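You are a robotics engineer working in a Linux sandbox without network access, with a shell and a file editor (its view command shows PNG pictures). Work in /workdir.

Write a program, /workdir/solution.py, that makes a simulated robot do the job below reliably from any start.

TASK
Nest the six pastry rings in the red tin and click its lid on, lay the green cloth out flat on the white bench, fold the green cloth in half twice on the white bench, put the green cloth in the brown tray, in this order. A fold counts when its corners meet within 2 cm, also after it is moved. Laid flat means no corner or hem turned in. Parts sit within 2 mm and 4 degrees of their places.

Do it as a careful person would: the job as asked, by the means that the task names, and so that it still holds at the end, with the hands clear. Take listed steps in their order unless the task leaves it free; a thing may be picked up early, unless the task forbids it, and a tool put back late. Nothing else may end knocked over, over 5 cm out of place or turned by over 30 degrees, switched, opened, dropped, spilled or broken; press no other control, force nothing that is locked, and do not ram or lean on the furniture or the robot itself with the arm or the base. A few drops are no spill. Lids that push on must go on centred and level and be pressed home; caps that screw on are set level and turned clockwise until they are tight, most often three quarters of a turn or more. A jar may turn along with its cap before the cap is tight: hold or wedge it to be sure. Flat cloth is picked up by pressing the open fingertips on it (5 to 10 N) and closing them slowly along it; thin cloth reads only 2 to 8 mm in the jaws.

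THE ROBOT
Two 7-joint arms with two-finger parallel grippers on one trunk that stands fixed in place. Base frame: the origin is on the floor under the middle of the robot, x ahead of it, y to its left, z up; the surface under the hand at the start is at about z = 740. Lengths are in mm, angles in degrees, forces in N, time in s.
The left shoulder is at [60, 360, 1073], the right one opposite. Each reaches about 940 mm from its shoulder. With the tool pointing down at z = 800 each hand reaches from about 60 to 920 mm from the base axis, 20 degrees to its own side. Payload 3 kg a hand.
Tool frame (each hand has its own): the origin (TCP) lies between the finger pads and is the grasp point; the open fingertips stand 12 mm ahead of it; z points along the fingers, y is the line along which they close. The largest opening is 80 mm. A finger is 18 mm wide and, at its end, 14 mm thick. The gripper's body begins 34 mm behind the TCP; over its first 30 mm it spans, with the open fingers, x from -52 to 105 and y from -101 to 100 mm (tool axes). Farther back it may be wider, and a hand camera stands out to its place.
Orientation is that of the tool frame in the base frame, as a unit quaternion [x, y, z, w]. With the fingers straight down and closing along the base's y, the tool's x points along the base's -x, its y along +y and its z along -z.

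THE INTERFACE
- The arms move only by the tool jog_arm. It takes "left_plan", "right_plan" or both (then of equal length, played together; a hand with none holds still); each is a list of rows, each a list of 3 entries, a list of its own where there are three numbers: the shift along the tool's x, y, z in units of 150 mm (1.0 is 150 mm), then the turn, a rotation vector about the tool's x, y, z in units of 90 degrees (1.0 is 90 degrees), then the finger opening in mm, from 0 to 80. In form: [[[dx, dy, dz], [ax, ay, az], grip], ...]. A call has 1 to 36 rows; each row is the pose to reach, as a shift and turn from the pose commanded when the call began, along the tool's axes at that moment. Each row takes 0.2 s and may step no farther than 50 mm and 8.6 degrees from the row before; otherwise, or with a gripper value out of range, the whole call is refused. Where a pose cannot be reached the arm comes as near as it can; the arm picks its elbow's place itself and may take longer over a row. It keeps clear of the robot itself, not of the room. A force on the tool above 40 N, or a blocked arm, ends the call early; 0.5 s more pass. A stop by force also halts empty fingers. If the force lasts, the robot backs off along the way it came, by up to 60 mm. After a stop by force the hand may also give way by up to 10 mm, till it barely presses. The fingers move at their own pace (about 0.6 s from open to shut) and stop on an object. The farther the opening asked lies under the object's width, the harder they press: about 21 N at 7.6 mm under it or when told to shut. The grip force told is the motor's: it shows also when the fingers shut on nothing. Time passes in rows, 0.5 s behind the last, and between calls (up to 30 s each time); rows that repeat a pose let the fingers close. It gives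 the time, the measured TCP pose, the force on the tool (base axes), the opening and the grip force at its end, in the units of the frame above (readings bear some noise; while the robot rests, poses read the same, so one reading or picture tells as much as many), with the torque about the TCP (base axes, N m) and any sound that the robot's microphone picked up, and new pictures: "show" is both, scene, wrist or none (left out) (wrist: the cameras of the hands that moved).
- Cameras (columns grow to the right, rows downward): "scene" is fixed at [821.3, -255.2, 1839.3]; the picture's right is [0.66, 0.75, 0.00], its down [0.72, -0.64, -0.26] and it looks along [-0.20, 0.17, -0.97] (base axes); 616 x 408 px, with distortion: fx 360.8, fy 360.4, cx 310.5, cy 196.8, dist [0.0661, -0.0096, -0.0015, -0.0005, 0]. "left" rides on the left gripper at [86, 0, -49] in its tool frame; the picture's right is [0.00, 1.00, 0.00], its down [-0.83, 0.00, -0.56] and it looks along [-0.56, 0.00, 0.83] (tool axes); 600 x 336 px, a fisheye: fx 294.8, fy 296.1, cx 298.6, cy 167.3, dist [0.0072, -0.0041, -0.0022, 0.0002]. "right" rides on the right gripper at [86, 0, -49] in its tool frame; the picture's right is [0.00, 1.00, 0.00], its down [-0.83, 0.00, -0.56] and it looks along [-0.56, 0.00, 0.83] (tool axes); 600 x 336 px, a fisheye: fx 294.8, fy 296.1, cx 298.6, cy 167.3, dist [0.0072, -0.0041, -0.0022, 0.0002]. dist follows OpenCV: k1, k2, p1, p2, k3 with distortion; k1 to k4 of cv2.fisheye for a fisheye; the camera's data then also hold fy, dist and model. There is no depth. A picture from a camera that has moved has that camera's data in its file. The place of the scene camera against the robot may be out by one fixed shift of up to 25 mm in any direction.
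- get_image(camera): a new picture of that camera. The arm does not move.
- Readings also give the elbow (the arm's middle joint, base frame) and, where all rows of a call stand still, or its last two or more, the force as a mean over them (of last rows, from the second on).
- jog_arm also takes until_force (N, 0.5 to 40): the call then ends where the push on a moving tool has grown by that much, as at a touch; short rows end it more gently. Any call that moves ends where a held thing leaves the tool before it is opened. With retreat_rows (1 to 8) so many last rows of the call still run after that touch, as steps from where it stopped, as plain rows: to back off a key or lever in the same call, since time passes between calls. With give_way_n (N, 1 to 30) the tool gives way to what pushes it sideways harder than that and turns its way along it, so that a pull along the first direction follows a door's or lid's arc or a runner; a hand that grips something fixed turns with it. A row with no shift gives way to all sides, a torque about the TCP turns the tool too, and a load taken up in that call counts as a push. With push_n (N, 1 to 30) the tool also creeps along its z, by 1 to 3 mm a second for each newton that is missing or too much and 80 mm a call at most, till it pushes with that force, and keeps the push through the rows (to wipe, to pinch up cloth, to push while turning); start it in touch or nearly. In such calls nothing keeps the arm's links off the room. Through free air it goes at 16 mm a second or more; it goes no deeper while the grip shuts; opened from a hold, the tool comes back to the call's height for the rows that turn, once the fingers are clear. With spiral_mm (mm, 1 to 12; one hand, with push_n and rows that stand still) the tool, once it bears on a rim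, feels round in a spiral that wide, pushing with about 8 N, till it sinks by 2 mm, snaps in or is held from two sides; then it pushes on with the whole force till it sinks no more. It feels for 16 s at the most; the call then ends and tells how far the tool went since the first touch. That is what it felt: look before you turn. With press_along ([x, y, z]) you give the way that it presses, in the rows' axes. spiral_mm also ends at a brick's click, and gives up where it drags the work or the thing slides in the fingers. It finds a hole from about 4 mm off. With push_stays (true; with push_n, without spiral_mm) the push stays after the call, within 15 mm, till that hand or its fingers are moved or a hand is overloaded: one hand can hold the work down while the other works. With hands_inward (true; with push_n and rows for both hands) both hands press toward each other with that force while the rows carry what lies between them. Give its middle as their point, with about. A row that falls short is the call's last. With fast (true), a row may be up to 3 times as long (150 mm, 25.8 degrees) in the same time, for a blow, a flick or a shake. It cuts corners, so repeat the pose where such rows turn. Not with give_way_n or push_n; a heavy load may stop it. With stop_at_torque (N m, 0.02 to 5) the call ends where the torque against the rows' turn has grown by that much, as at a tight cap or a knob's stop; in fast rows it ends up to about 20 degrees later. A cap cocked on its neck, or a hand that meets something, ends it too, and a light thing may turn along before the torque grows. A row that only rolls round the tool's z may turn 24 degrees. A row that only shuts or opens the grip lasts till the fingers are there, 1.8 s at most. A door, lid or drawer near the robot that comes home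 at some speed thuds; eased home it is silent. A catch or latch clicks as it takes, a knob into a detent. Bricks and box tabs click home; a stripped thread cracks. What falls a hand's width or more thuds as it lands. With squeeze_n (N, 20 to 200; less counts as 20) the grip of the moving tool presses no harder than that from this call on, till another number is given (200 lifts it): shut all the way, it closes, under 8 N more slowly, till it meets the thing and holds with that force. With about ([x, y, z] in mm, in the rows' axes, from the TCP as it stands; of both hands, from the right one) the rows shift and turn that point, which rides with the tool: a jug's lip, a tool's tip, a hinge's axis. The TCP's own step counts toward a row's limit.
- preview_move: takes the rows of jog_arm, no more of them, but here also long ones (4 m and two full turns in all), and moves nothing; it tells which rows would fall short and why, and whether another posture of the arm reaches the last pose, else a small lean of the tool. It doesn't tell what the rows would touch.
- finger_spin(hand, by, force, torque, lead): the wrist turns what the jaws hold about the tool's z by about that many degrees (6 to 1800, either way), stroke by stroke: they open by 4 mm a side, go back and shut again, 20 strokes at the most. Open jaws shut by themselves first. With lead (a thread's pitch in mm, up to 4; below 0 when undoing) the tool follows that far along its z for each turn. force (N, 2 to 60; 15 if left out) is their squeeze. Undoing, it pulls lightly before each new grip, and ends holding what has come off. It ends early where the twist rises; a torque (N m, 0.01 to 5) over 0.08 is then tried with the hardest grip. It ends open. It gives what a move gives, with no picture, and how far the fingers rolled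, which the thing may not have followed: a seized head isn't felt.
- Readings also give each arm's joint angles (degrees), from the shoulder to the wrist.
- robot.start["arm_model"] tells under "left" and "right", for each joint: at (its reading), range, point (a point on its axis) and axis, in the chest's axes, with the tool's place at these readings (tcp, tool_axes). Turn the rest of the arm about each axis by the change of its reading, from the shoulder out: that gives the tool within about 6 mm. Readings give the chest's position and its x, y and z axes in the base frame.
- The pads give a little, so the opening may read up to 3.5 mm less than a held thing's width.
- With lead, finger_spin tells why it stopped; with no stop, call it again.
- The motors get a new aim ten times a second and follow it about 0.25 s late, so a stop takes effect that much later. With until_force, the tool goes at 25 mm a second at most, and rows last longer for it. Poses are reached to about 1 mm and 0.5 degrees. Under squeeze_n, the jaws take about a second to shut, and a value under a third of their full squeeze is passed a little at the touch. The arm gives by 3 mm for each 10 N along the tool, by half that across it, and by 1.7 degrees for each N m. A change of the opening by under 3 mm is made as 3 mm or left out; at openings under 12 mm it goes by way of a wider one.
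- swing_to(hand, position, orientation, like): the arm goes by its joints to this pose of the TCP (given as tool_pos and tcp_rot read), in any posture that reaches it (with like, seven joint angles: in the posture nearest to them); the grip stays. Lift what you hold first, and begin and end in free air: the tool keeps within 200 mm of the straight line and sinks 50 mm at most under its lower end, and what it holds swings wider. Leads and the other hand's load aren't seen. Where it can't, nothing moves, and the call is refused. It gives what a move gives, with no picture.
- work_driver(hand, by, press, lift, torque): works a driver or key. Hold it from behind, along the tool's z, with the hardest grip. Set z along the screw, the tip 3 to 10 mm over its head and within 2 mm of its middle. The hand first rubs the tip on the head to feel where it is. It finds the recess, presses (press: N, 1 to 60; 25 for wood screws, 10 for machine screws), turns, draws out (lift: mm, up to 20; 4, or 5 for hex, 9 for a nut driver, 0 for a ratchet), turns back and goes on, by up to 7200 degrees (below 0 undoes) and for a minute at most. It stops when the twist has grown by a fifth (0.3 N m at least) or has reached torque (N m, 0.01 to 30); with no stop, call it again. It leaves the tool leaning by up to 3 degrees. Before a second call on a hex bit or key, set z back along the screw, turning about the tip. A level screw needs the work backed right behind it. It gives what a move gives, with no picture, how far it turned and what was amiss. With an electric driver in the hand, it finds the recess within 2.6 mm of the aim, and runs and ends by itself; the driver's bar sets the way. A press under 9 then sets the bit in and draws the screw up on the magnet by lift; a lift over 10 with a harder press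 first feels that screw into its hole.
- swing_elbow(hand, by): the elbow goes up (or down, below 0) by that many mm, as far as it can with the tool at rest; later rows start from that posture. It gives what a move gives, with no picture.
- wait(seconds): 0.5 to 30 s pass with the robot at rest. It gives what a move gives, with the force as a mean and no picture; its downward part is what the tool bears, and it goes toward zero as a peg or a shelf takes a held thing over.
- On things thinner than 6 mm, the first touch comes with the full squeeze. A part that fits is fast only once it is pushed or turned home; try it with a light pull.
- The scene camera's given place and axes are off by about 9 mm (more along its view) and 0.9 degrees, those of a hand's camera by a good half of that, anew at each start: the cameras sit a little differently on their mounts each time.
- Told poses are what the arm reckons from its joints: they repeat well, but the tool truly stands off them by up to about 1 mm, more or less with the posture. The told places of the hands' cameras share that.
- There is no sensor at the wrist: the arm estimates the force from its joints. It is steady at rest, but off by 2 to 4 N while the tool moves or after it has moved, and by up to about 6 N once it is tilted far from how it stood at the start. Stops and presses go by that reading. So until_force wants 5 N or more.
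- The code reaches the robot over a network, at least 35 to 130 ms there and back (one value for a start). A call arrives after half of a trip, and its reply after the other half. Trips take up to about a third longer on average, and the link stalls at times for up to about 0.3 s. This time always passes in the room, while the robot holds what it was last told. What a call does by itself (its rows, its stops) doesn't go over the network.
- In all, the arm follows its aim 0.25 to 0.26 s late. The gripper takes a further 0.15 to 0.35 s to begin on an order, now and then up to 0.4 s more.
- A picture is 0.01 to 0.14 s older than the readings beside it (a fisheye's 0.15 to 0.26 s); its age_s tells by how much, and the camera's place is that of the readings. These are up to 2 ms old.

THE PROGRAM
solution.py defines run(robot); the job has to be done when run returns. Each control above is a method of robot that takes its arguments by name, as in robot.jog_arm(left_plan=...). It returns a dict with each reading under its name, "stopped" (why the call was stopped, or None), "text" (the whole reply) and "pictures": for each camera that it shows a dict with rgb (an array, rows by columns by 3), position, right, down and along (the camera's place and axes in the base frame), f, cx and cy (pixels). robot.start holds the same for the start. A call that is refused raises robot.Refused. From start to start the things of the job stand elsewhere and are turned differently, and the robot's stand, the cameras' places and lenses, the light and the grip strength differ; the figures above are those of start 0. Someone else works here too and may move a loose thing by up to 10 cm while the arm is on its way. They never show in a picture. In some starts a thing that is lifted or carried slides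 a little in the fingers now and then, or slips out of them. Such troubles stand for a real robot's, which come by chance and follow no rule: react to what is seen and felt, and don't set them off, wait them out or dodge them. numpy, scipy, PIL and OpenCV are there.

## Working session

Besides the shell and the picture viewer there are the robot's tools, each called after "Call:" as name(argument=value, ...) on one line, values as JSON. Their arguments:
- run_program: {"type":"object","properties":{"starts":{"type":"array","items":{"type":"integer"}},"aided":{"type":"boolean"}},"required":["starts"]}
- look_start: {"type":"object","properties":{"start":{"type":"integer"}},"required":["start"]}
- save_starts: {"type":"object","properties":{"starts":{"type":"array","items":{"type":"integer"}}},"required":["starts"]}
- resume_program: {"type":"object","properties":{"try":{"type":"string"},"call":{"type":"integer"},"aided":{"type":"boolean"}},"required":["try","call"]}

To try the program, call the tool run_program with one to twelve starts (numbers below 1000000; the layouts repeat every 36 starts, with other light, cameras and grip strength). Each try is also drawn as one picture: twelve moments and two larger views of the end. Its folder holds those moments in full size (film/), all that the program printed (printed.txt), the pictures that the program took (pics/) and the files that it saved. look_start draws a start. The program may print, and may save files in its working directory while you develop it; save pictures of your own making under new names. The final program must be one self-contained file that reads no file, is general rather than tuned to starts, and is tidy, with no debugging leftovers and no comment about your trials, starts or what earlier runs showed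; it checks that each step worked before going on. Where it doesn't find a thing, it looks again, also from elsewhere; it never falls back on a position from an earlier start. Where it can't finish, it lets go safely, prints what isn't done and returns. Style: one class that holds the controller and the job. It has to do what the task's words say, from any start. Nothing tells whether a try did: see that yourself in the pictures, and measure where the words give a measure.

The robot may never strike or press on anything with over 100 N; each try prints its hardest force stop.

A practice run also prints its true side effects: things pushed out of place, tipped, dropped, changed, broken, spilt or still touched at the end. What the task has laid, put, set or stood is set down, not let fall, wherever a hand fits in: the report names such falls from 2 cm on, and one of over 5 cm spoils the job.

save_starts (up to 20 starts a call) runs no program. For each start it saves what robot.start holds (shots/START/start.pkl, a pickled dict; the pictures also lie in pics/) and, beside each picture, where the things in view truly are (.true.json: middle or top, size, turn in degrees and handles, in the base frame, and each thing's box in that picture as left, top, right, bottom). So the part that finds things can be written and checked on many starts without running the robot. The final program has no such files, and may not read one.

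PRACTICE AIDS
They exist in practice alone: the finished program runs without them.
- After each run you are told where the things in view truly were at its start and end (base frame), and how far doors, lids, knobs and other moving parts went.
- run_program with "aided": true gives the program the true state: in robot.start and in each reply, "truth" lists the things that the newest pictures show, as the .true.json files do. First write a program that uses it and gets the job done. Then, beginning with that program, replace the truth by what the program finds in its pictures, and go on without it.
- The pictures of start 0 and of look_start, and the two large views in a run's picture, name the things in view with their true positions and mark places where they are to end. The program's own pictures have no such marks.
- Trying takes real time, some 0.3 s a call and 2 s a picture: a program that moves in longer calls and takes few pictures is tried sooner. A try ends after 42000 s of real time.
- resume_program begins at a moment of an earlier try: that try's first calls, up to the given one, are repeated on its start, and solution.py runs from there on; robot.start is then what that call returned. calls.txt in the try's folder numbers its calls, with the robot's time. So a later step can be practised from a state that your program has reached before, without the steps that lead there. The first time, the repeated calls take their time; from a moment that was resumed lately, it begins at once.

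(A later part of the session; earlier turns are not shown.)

View /workdir/view/a.png

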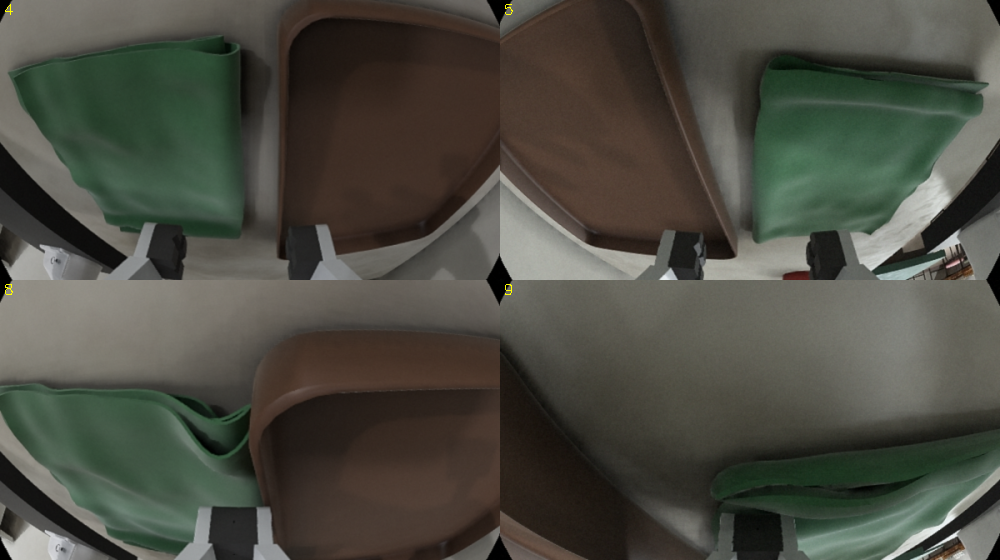

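```bash
cd /workdir && cat src/10_head.py src/30_control.py
```

```text
"""Nest the pastry rings, close the tin, then spread, fold and stow the cloth.

Lengths are in mm and angles in degrees, in the robot's base frame.  A pose is
[x, y, z, yaw, tilt, roll]: all angles zero is the tool pointing down with its
camera on the robot's side, and a positive tilt raises the camera's side.
"""
from collections import namedtuple
from contextlib import suppress
from itertools import combinations
from types import SimpleNamespace

import cv2
import numpy as np
from scipy.ndimage import gaussian_filter1d, minimum_filter1d
from scipy.optimize import least_squares
from scipy.spatial.transform import Rotation

LEFT, RIGHT = "left", "right"
HANDS = (LEFT, RIGHT)
SIDE = {LEFT: 1, RIGHT: -1}
OTHER = {LEFT: RIGHT, RIGHT: LEFT}
DOWN = np.diag([-1.0, 1.0, -1.0])
UP = np.array([0.0, 0.0, 1.0])

BENCH_Z = 740.0
TIP = 12.0                  # fingertips ahead of the TCP
CAMERA = np.array([86.0, 0.0, -49.0])       # a hand's camera, in its tool frame
TILTS = (0, 10, 19, 27)     # a leaning hand reaches farther
TIN_FLOOR = 3.0
LID_SEAT = 10.0             # the closed lid's lower edge above the bench
KNOB_TOP = 49.0
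KNOB = 22.0
SAFE_Z = 880.0              # a hand at this height clears all that lies on the bench

LENGTH, BREADTH = 490.0, 350.0      # of the cloth
DIAGONAL = float(np.hypot(LENGTH, BREADTH))
PRESS_Z = BENCH_Z + TIP     # the TCP when the fingertips touch the bench
CORNER_DEPTH = 34.0         # how far from its tip a corner is pinched
INSET = CORNER_DEPTH / np.sqrt(2)       # and how far that is from its hems
CORNER_OPENING = 46.0
RUN_UP = 95.0               # how far the hands go while the end of a hanging cloth lands
LAYER = 2.0                 # the height that a layer of cloth adds
LEAST_GAP = 1.3             # between fingers that hold cloth
TRAY = (320.0, 250.0)
TRAY_FLOOR_Z, TRAY_RIM_Z = BENCH_Z + 4, BENCH_Z + 30

CELL = 2.0                  # maps of the bench: rows along x, columns along y
MAP_ORIGIN = np.array([150.0, -760.0])
MAP_SHAPE = (460, 720)

# Hue range and least saturation of each colour, after white balance.
COLOURS = {
    "teal": (168, 205, 0.25), "pink": (322, 352, 0.22), "orange": (11, 29, 0.42),
    "yellow": (33, 58, 0.30), "green": (95, 134, 0.20), "purple": (245, 290, 0.20),
    "red": (349, 372, 0.26), "brown": (0, 34, 0.19), "cloth": (115, 166, 0.17),
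}
# Colour, radius and height of the round things; for the tin, of its red band.
ROUND = {
    "teal": ("teal", 11.4, 30.0), "pink": ("pink", 14.8, 30.0),
    "orange": ("orange", 18.3, 30.0), "yellow": ("yellow", 21.8, 30.0),
    "green": ("green", 25.3, 30.0), "purple": ("purple", 28.8, 30.0),
    "lid": ("red", 36.4, 28.4), "tin": ("red", 36.1, 10.3),
}
RINGS = ("teal", "pink", "orange", "yellow", "green", "purple")

# Both hands at once: their middle, the heading of the line from the right hand to the left,
# their distance, how far each is turned toward the other, and how far both lean about the line.
Pair = namedtuple("Pair", "x y z line span left_toe right_toe pitch", defaults=(90.0, 90.0, 0.0))


class Failed(Exception):
    """A step of the job could not be done."""


# ---------------------------------------------------------------- geometry

def unit(v):
    v = np.asarray(v, float)
    return v / np.maximum(np.linalg.norm(v, axis=-1, keepdims=True), 1e-9)


def heading(v):
    return float(np.degrees(np.arctan2(v[1], v[0])))


def direction(angle):
    return np.array([np.cos(np.radians(angle)), np.sin(np.radians(angle))])


def across(v):
    """The plane vector v turned a quarter turn to the left."""
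    return np.array([-v[1], v[0]])


def wrap(angle, period=360.0):
    return (angle + period / 2) % period - period / 2


def pose_at(xy, z, yaw=0.0, tilt=0.0, roll=0.0):
    return np.array([xy[0], xy[1], z, yaw, tilt, roll], float)


def raised(pose, z):
    return np.r_[pose[:2], z, pose[3:]]


def shifted(pose, by):
    return pose + np.r_[by, np.zeros(6 - len(by))]


def tool_axes(pose):
    """The tool's axes in the base frame, as columns."""
    (sa, sb, sc), (ca, cb, cc) = np.sin(np.radians(pose[3:])), np.cos(np.radians(pose[3:]))
    return np.array([[ca * cb, ca * sb * sc - sa * cc, ca * sb * cc + sa * sc],
                     [sa * cb, sa * sb * sc + ca * cc, sa * sb * cc - ca * sc],
                     [-sb, cb * sc, cb * cc]]) @ DOWN


def turned(pose, pivot, angle):
    """A pose leaned by an angle about a level axis through its TCP."""
    turn = Rotation.from_rotvec(np.r_[pivot, 0.0] * angle, degrees=True).as_matrix()
    yaw, tilt, roll = Rotation.from_matrix(turn @ tool_axes(pose) @ DOWN).as_euler("ZYX", degrees=True)
    return np.r_[pose[:3], pose[3] + wrap(yaw - pose[3]), tilt, roll]


def underside(pose):
    """The height of the lowest corner of the gripper's body."""
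    body = np.array([[x, y, -34.0] for x in (-52, 105) for y in (-100, 100)])
    return pose[2] + (body @ tool_axes(pose)[2]).min()


# ---------------------------------------------------------------- pictures

def lens_angle(shot, theta):
    k, t2 = shot.dist, theta * theta
    return theta * (1 + t2 * (k[0] + t2 * (k[1] + t2 * (k[2] + t2 * k[3]))))


def project(shot, points):
    """Pixels at which a hand camera sees points."""
    local = (np.asarray(points, float) - shot.eye) @ shot.axes.T
    radial = np.maximum(np.hypot(local[..., 0], local[..., 1]), 1e-9)
    scale = lens_angle(shot, np.minimum(np.arctan2(radial, local[..., 2]), 1.6)) / radial
    return local[..., :2] * scale[..., None] * shot.focal + shot.centre


def unproject(shot, pixels, z):
    """Where the rays through pixels meet the level z."""
    plane = (np.asarray(pixels, float) - shot.centre) / shot.focal
    seen = np.maximum(np.linalg.norm(plane, axis=-1), 1e-9)
    theta = seen
    for _ in range(4):
        theta = theta + seen - lens_angle(shot, theta)
    rays = np.concatenate([plane * (np.sin(theta) / seen)[..., None],
                           np.cos(theta)[..., None]], axis=-1) @ shot.axes
    return shot.eye + rays * ((z - shot.eye[2]) / np.minimum(rays[..., 2:], -1e-3))


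def sample(image, pixels, outside=0.0):
    """An image's values at pixels, interpolated."""
    flat = np.asarray(pixels, np.float32).reshape(-1, 2)
    rows = np.resize(flat, (-(-len(flat) // 512), 512, 2))
    values = cv2.remap(image, rows, None, cv2.INTER_LINEAR,
                       borderMode=cv2.BORDER_CONSTANT, borderValue=outside)
    return values.ravel()[:len(flat)].reshape(np.shape(pixels)[:-1])


def correct_mount(shot, offset):
    """Applies a calibration: the mount's shift and turn, and how far blur moves an edge."""
    shot.eye = shot.told_eye + offset[:3] @ shot.told_axes
    shot.axes = Rotation.from_rotvec(offset[3:6], degrees=True).as_matrix() @ shot.told_axes
    shot.fringe = offset[6]


def bench_tint(rgb):
    """The colour cast of a picture that shows mostly bench."""
    pixels = rgb[20:240:4, 60:-60:4].reshape(-1, 3).astype(np.float32) + 1
    pixels = pixels[pixels.mean(axis=1) > np.percentile(pixels.mean(axis=1), 55)]
    return np.median(pixels / pixels.mean(axis=1, keepdims=True), axis=0)


def make_shot(picture, hand, pose, gap, tint, offset):
    """A hand camera's picture, white-balanced, with its geometry and blind spots."""
    rgb = cv2.GaussianBlur(picture["rgb"].astype(np.float32), (0, 0), 0.7) / tint
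    hsv = cv2.cvtColor((rgb / 255).astype(np.float32), cv2.COLOR_RGB2HSV)
    light = (picture["rgb"] / (255 * tint)).astype(np.float32) ** 2.2
    shot = SimpleNamespace(
        purity=cv2.GaussianBlur(np.ptp(light, axis=2), (0, 0), 0.7) * 400,
        hand=hand, pose=pose, hue=hsv[..., 0], saturation=hsv[..., 1],
        chroma=np.ptp(rgb, axis=2).astype(np.float32), grey=rgb.mean(axis=2).astype(np.float32),
        told_eye=np.array(picture["position"], float),
        told_axes=np.array([picture["right"], picture["down"], picture["along"]], float),
        focal=np.array([picture["f"], picture["fy"]]), dist=picture["dist"],
        centre=np.array([picture["cx"], picture["cy"]]), masks={}, lookups={})
    correct_mount(shot, offset)
    blind = np.zeros(shot.hue.shape, np.uint8)
    for side in (-1, 1):
        finger = np.array([[x, side * (gap / 2 + y), z] for x in (-11, 11)
                           for y, z in ((0, 13), (15, 13), (0, -14), (20, -6), (42, -34))])
        hull = cv2.convexHull(project(shot, pose[:3] + finger @ tool_axes(pose).T).astype(np.int32))
        cv2.fillConvexPoly(blind, hull, 1)
    blind = cv2.dilate(blind, np.ones((3, 3), np.uint8), iterations=5 if offset.any() else 16)
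    rows, columns = np.indices(blind.shape)
    blind[np.hypot(columns - shot.centre[0], rows - shot.centre[1]) > 305] = 1
    shot.visible = (1 - blind).astype(np.float32)
    return shot


def colour_mask(shot, colour):
    if colour not in shot.masks:
        low, high, saturation = COLOURS[colour]
        mask = ((shot.hue - low) % 360 < high - low) & (shot.saturation > saturation)
        shot.masks[colour] = (mask & (shot.chroma > 5)).astype(np.float32)
    return shot.masks[colour]


def to_cells(xy):
    """Map pixels (column, row) of places on the bench."""
    return ((np.asarray(xy)[..., :2] - MAP_ORIGIN) / CELL)[..., ::-1]


def to_bench(cells):
    return np.asarray(cells, float)[..., ::-1] * CELL + MAP_ORIGIN


def map_of(shot, image, z=BENCH_Z + 2):
    """An image of a shot, laid out on the bench's map."""
    if z not in shot.lookups:
        xy = to_bench(np.indices(MAP_SHAPE)[::-1].transpose(1, 2, 0))
        shot.lookups[z] = project(shot, np.dstack([xy, np.full(MAP_SHAPE, z)])).astype(np.float32)
    return cv2.remap(image, shot.lookups[z], None, cv2.INTER_LINEAR)


def disc(size):
    return cv2.getStructuringElement(cv2.MORPH_ELLIPSE, (size, size))


# ---------------------------------------------------------------- round things

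def label(name):
    return name + " ring" if name in RINGS else name


def width(name):
    """How wide a thing is where it is held."""
    return KNOB if name == "lid" else 2 * ROUND[name][1]


def hold_height(name):
    """The TCP above the foot of a held thing."""
    return 47.0 if name == "lid" else 32.0


def close_views(grasp):
    """Poses above a grasp, to either side, from which the camera sees the thing's wall well."""
    axes = tool_axes(grasp)
    behind = np.linalg.norm((axes @ CAMERA)[:2])
    aside = np.sqrt(max(0.0, (84 + 1.2 * grasp[4]) ** 2 - behind ** 2))
    return [shifted(grasp, side * axes[:, 1] + 48 * UP) for side in {-aside, aside}]


def sight(shot, point):
    """The level direction in which a camera sees a point."""
    return unit((point - shot.eye) * [1, 1, 0])


def cross_bearings(shots, readings, point=None):
    """A vector, and the error along the line of sight that its readings in several shots share."""
    sights = [sight(shot, readings[0] if point is None else point) for shot in shots]
    terms = np.vstack([np.c_[np.eye(3), along] for along in sights])
    solution = np.linalg.lstsq(terms, np.ravel(readings), rcond=None)[0]
    return np.r_[solution[:2], readings[0][2]], solution[3]


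def outline(shot, name, foot, axis=UP):
    """Points on a round thing's silhouette, from its foot, and their normals in the picture."""
    _, radius, height = ROUND[name]
    first = unit(np.cross(axis, [0.3, 1.0, 0.7]))
    angles = np.linspace(0, 2 * np.pi, 64, endpoint=False)[:, None]
    radial = np.cos(angles) * first + np.sin(angles) * np.cross(axis, first)
    view = shot.eye - foot
    along = view @ axis
    facing = radial @ view > radius
    on_foot = facing if along > 0 else ~facing
    on_top = ~facing if along > height else facing
    if 0 < along <= height:
        on_foot = on_top = facing
    if name == "tin":
        on_top = np.zeros_like(facing)
    nested = name in RINGS and abs(foot[2] - BENCH_Z - TIN_FLOOR) < 1e-6
    if nested:                              # the tin hides the lower part of the wall
        on_foot = np.zeros_like(facing)
    points = [radial[on_foot] * radius, radial[on_top] * radius + axis * height]
    tangents = [np.cross(axis, radial[on_foot]), np.cross(axis, radial[on_top])]
    level = view - along * axis
    if np.linalg.norm(level) > radius + 1:
        cosine = radius / np.linalg.norm(level)
        steps = np.arange(17.5 if nested else 2.5, height - 1, 3.0)[:, None]
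        for side in (-1, 1):
            edge = cosine * unit(level) + side * np.sqrt(1 - cosine ** 2) * np.cross(axis, unit(level))
            points.append(edge * radius + steps * axis)
            tangents.append(np.tile(axis, (len(steps), 1)))
    points, tangents = np.vstack(points), np.vstack(tangents)
    pixels = project(shot, foot + points)
    normals = unit(project(shot, foot + points + 0.2 * tangents) - pixels)[:, ::-1] * [1, -1]
    outward = pixels - project(shot, foot + axis * height / 2)
    return points, normals * np.sign((normals * outward).sum(axis=1))[:, None]


def find_edges(shot, name, foot, axis=UP, reach=4.0):
    """Pairs a thing's silhouette with the edges of its colour in the picture."""
    points, normals = outline(shot, name, foot, axis)
    if len(points) < 8:
        return SimpleNamespace(points=points[:0], normals=normals[:0], pixels=normals[:0], seen=0)
    pixels = project(shot, foot + points)
    steps = np.arange(-reach - 3, reach + 3.1, 0.5)
    lines = pixels[:, None] + steps[:, None] * normals[:, None]
    seen = sample(shot.visible, lines[:, [len(steps) // 2 - 6, len(steps) // 2 + 6]]).min(axis=1) > 0.9
    total = np.cumsum(sample(colour_mask(shot, ROUND[name][0]), lines), axis=1)
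    drop = (2 * total[:, 4:-4] - total[:, :-8] - total[:, 8:]) / 4
    best = np.argmax(drop - 0.02 * np.abs(steps[4:-4]), axis=1)
    rows = np.arange(len(points))
    chroma = sample(shot.purity, lines)
    window = np.clip(best[:, None] + np.arange(-1, 9), 0, len(steps) - 2)
    fall = np.maximum(chroma[rows[:, None], window] - chroma[rows[:, None], window + 1], 0) ** 2
    shift = ((steps[window] + 0.25) * fall).sum(axis=1) / np.maximum(fall.sum(axis=1), 1e-6)
    found = pixels + shift[:, None] * normals
    good = seen & (drop[rows, best] > 0.5) & (fall.sum(axis=1) > 0.02) & (sample(shot.visible, found) > 0.9)
    return SimpleNamespace(points=points[good], normals=normals[good], pixels=found[good],
                           seen=int(seen.sum()))


def edge_errors(shot, edges, foot, turn=None):
    points = edges.points if turn is None else edges.points @ turn.T
    return ((project(shot, foot + points) - edges.pixels) * edges.normals).sum(axis=1) + shot.fringe


def fit_round(shot, name, foot, shifts=np.eye(3)[:2], axis=UP, hinges=(), reaches=(6, 3, 2)):
    """Fits a round thing's silhouette; it may shift along `shifts` and turn about `hinges`."""
    foot, count = np.array(foot, float), len(shifts)
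    hinges = np.reshape(hinges, (-1, 3))
    # The last unknown swells the silhouette: light and shade move a colour's edge a little.
    stiffness = np.r_[np.full(count + len(hinges), 0.03), 4.0 if count == 3 or name == "tin" else 0.8]

    def turn(x):
        return Rotation.from_rotvec(x[count:-1] @ hinges, degrees=True).as_matrix()

    def errors(x):
        return np.r_[edge_errors(shot, edges, foot + x[:count] @ shifts, turn(x)) + x[-1], stiffness * x]

    for reach in reaches:
        edges = find_edges(shot, name, foot, axis, reach)
        if len(edges.points) < 10:
            return SimpleNamespace(foot=foot, axis=axis, match=0.0, count=0)
        result = least_squares(errors, np.zeros(len(stiffness)), loss="soft_l1", f_scale=0.4, max_nfev=15)
        foot, axis = foot + result.x[:count] @ shifts, turn(result.x) @ axis
    pixel = np.linalg.norm(foot - shot.eye) / shot.focal[0]
    close = int((np.abs(result.fun[:len(edges.points)]) < max(1.1, 0.55 / pixel)).sum())
    match = close / max(edges.seen, 24) if abs(result.x[-1]) < 1.3 + 0.7 / pixel else 0.0
    return SimpleNamespace(foot=foot, axis=axis, match=match, count=close)


def detect_round(shot, name, z=BENCH_Z):
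    """Fits of an upright round thing at the patches of its colour, the best first."""
    colour, radius, height = ROUND[name]
    mask = colour_mask(shot, colour)
    patches = cv2.dilate((mask * shot.visible).astype(np.uint8), np.ones((3, 3), np.uint8))
    _, _, stats, centres = cv2.connectedComponentsWithStats(patches)
    span = np.linspace(-1, 1, 21) * (radius + 15)
    grid = np.stack(np.meshgrid(span, span, [0.0]), axis=-1).reshape(-1, 3)
    fits = []
    for index in 1 + np.argsort(-stats[1:, cv2.CC_STAT_AREA])[:5]:
        guess = np.r_[unproject(shot, centres[index], z + height / 2)[:2], z]
        if stats[index, cv2.CC_STAT_AREA] < 30 or np.linalg.norm(guess - shot.eye) > 850:
            continue
        points, normals = outline(shot, name, guess)
        if len(points) < 8:
            continue
        pixels = project(shot, guess + grid[:, None] + points[::2])
        margin = max(1.2, 0.6 * (span[1] - span[0]) * shot.focal[0] / np.linalg.norm(guess - shot.eye))
        score = (sample(mask, pixels - margin * normals[::2])
                 * (1 - sample(mask, pixels + margin * normals[::2], 1.0))).sum(axis=1)
        fit = fit_round(shot, name, guess + grid[np.argmax(score)], reaches=(3 * margin + 2, 3, 2))
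        if name == "tin" and sample(mask, project(shot, fit.foot + 20 * UP)) > 0.5:
            continue
        if fit.match > 0.45:
            fits.append(fit)
    return sorted(fits, key=lambda fit: -fit.match)


def best_supported(fits):
    """Of fits from several pictures, the one that most agree with; None if there are none."""
    return max(fits, default=None, key=lambda fit: fit.match + sum(
        other.match * other.count for other in fits if np.linalg.norm(other.foot - fit.foot) < 20))


def detect_lying(shot, name):
    """The best fit of a ring that lies on its side, or None."""
    colour, radius, height = ROUND[name]
    mask = (colour_mask(shot, colour) * shot.visible).astype(np.uint8)
    _, _, stats, centres = cv2.connectedComponentsWithStats(cv2.dilate(mask, np.ones((5, 5), np.uint8)))
    fits = []
    for index in 1 + np.argsort(-stats[1:, cv2.CC_STAT_AREA])[:2]:
        middle = unproject(shot, centres[index], BENCH_Z + radius)
        if stats[index, cv2.CC_STAT_AREA] > 80 and np.linalg.norm(middle - shot.eye) < 600:
            for angle in range(0, 180, 20):
                axis = np.r_[direction(angle), 0.0]
                fits.append(fit_round(shot, name, middle - axis * height / 2, axis=axis, hinges=[UP],
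                                      reaches=(12, 6, 3, 2)))
    return max((fit for fit in fits if fit.match > 0.65), key=lambda fit: fit.match, default=None)


def hide_round(shot, name, foot, axis):
    """Marks what a round thing covers in a picture as not visible."""
    hull = cv2.convexHull(project(shot, foot + outline(shot, name, foot, axis)[0]).astype(np.int32))
    cv2.fillConvexPoly(shot.visible, hull, 0.0)
    cv2.polylines(shot.visible, [hull], True, 0.0, 5)


def adjust_mounts(shots, places, offsets):
    """Refines the cameras' mounts and the things' places together, from many views."""
    names, hands = list(places), sorted({shot.hand for shot in shots})
    prior = np.tile([0.1] * 3 + [1.0] * 4, len(hands))
    x = np.r_[np.ravel([offsets[hand] for hand in hands]), np.ravel([places[n][:2] for n in names])]

    def unpack(x):
        mounts = dict(zip(hands, x[:len(prior)].reshape(-1, 7)))
        for shot in shots:
            correct_mount(shot, mounts[shot.hand])
        return mounts, {n: np.r_[xy, BENCH_Z] for n, xy in zip(names, x[len(prior):].reshape(-1, 2))}

    def errors(x):
        feet = unpack(x)[1]
        return np.concatenate([edge_errors(shot, edges, feet[name]) for shot, name, edges in pairs]
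                              + [prior * x[:len(prior)], 0.01 * (x - first)])

    for slack in (25, 6):
        feet, pairs, first = unpack(x)[1], [], x.copy()
        for shot in shots:
            for name in names:
                fit = fit_round(shot, name, feet[name], reaches=(12, 4, 2))
                if fit.match > 0.6 and name != "tin" and np.linalg.norm(fit.foot - feet[name]) < slack:
                    pairs.append((shot, name, find_edges(shot, name, fit.foot, reach=2)))
        result = least_squares(errors, x, loss="soft_l1", f_scale=0.5, max_nfev=30, x_scale="jac")
        x = result.x
    return unpack(x)


class Job:
    """The robot's controller and the job."""

    def __init__(self, robot):
        self.robot = robot
        self.state = robot.start
        chest = np.array(self.state["chest position"])
        self.shoulder = {h: chest + self.state["arm_model"][h]["point"][0] for h in HANDS}
        self.grip = {hand: 80.0 for hand in HANDS}
        self.mount = {hand: np.zeros(7) for hand in HANDS}
        self.tint = {}
        self.places = {}
        self.nested = []
        self.pile = np.zeros((0, 2))
        self.load = {hand: None for hand in HANDS}
        self.hold = np.zeros(3)
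        self.off_centre = {hand: 0.0 for hand in HANDS}
        self.tin_bias = 0.0
        self.snapped = False
        self.near_edge = self.left_edge = None
        self.work = self.cloth = self.tray = self.tray_home = self.tin_home = None

    # ------------------------------------------------------------ arms

    def pose(self, hand):
        """The hand's pose, with its yaw unwound as far as the wrist is."""
        position = np.array(self.state[hand + "_tool_pos"], float)
        axes = Rotation.from_quat(self.state[hand + "_tcp_rot"]).as_matrix()
        yaw, tilt, roll = Rotation.from_matrix(axes @ DOWN).as_euler("ZYX", degrees=True)
        wound = self.bearing(hand, position) + SIDE[hand] * self.state[hand + "_joint angles"][6]
        return np.r_[position, wound + wrap(yaw - wound), tilt, roll]

    def gap(self, hand):
        return self.state[hand + "_finger_gap"]

    def bearing(self, hand, xy):
        return heading(xy[:2] - self.shoulder[hand][:2])

    def slack(self, hand, pose):
        """How far a pose lies within the arm's reach and the wrist's range; below 0, outside."""
        axis = tool_axes(pose)[:, 2]
        wrist = pose[:3] - 207 * axis - self.shoulder[hand]
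        depth = wrist @ axis
        span = np.hypot(np.linalg.norm(wrist - depth * axis) - 88, depth)
        twist = SIDE[hand] * (pose[3] - self.bearing(hand, pose))
        return min(712 - span, span - 245, 2 * (twist + 192), 2 * (110 - twist))

    def path_slack(self, hand, poses):
        return min(self.slack(hand, a + (b - a) * t) for a, b in zip(poses, poses[1:])
                   for t in np.linspace(0, 1, 9)[1:])

    def move(self, paths, speed=220.0, dwell=0, **options):
        """Takes hands through lists of poses together; tells whether they got there."""
        poses = {hand: [self.pose(hand)] for hand in paths}
        for goals in zip(*paths.values()):
            steps = [goal - poses[hand][-1] for hand, goal in zip(paths, goals)]
            count = int(np.ceil(max(max(np.linalg.norm(step[:3]) / min(0.2 * speed, 48),
                                        (np.linalg.norm(step[3:5]) + abs(step[5])) / 8, 1e-3)
                                    for step in steps)))
            for hand, step in zip(paths, steps):
                start = poses[hand][-1]
                poses[hand] += [start + step * (i + 1) / count for i in range(count)]
        poses = {hand: rows[1:] + rows[-1:] * dwell for hand, rows in poses.items()}
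        for first in range(0, max(len(next(iter(poses.values()))) - 1, 1), 35):
            chunk = {hand: rows[first:first + 36] for hand, rows in poses.items()}
            self.jog({hand: self.rows(hand, rows) for hand, rows in chunk.items()}, **options)
            if self.state["stopped"] or any(np.linalg.norm(self.pose(hand)[:3] - rows[-1][:3]) > 16
                                            for hand, rows in chunk.items()):
                return False
        return True

    def rows(self, hand, poses):
        here = self.pose(hand)
        axes = tool_axes(here)
        return [[((pose[:3] - here[:3]) @ axes / 150).tolist(),
                 (Rotation.from_matrix(axes.T @ tool_axes(pose)).as_rotvec(degrees=True) / 90).tolist(),
                 self.grip[hand]] for pose in poses]

    def jog(self, plans, **options):
        try:
            self.state = self.robot.jog_arm(**{h + "_plan": rows for h, rows in plans.items()}, **options)
        except self.robot.Refused as refusal:
            raise Failed(f"a move was refused: {refusal}") from refusal
        self.snapped |= any(line.startswith("heard") and ("snap" in line or "click" in line)
                            for line in self.state["text"].splitlines())

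    def go(self, hand, *poses, **options):
        return self.move({hand: poses}, **options)

    def settle(self, hand, pose):
        """Goes to a pose close by, as exactly as the arm can."""
        for _ in range(3):
            self.go(hand, pose, speed=120, dwell=1)
            if np.linalg.norm(self.pose(hand)[:2] - pose[:2]) < 0.4:
                break

    def fingers(self, hands, *openings, **options):
        """Takes the fingers through these openings while the hands stand still."""
        openings = [float(np.clip(opening, 0, 80)) for opening in openings]
        self.jog({hand: [[[0, 0, 0], [0, 0, 0], opening] for opening in openings] for hand in hands},
                 **options)
        self.grip.update({hand: openings[-1] for hand in hands})

    def route(self, hand, start, goal, z):
        """Poses that lead from start to goal at the height z or above, within reach."""
        ends = [raised(start, max(start[2], z)), raised(goal, max(goal[2], z))]
        routes = [ends]
        bearings = [self.bearing(hand, end) for end in ends]
        for radius in (560, 460, 660):
            easy = [np.r_[self.shoulder[hand][:2] + radius * direction(bearing), end[2:]]
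                    for bearing, end in zip(bearings, ends)]
            routes.append([ends[0], *easy, ends[1]])
        return max(routes, key=lambda poses: min(self.path_slack(hand, poses), 0)) + [goal]

    def travel(self, hand, goal, z=SAFE_Z, **options):
        poses = self.route(hand, self.pose(hand), goal, z)
        moving = [b for a, b in zip([self.pose(hand)] + poses, poses) if np.abs(b - a).max() > 1]
        return self.go(hand, *(moving or [goal]), **options)

    def park(self, hand):
        """Takes a hand out of the other's way."""
        rest = pose_at([400, SIDE[hand] * 470], 1060)
        if np.linalg.norm(self.pose(hand) - rest) > 10:
            self.travel(hand, rest)
            self.straighten(hand)

    def straighten(self, hand):
        """Brings the elbow back on top if it has wandered off."""
        joints = self.state[hand + "_joint angles"]
        if abs(joints[2]) > 45 or abs(joints[4]) > 60:
            pose = self.pose(hand)
            bearing = self.bearing(hand, pose)
            like = [-SIDE[hand] * bearing, 0, 0, 135, 0, 45, SIDE[hand] * (pose[3] - bearing)]
            try:
                self.state = self.robot.swing_to(
                    hand=hand, position=pose[:3].tolist(),
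                    orientation=self.state[hand + "_tcp_rot"], like=[float(q) for q in like])
            except self.robot.Refused:
                pass

    # ------------------------------------------------------------ cameras

    def shoot(self, hand):
        picture = self.robot.get_image(camera=hand)["pictures"][hand]
        if hand not in self.tint:
            self.tint[hand] = bench_tint(picture["rgb"])
        return make_shot(picture, hand, self.pose(hand), self.gap(hand), self.tint[hand], self.mount[hand])

    def look_from(self, hand, pose, z=SAFE_Z):
        self.travel(hand, pose, z, dwell=3)
        return self.shoot(hand)

    def view_pose(self, hand, xy, height, yaw=0.0):
        """A pose within reach from which the camera, about this high, has xy in mid view."""
        for tilt in (30, 20, 10, 0, -10):
            pose = pose_at(xy, BENCH_Z, yaw, tilt)
            axes = tool_axes(pose)
            ray = axes @ unit([-0.5, 0.0, 0.866])
            pose[:3] += ray * height / ray[2] - axes @ CAMERA
            if self.slack(hand, pose) > 15:
                return pose
        middle = self.shoulder[hand][:2] + 520 * direction(self.bearing(hand, pose))
        if np.linalg.norm(middle - xy) < 30:
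            return pose_at(middle, 1000, 0, 20)
        return self.view_pose(hand, xy + 30 * unit(middle - xy), height, yaw)
```

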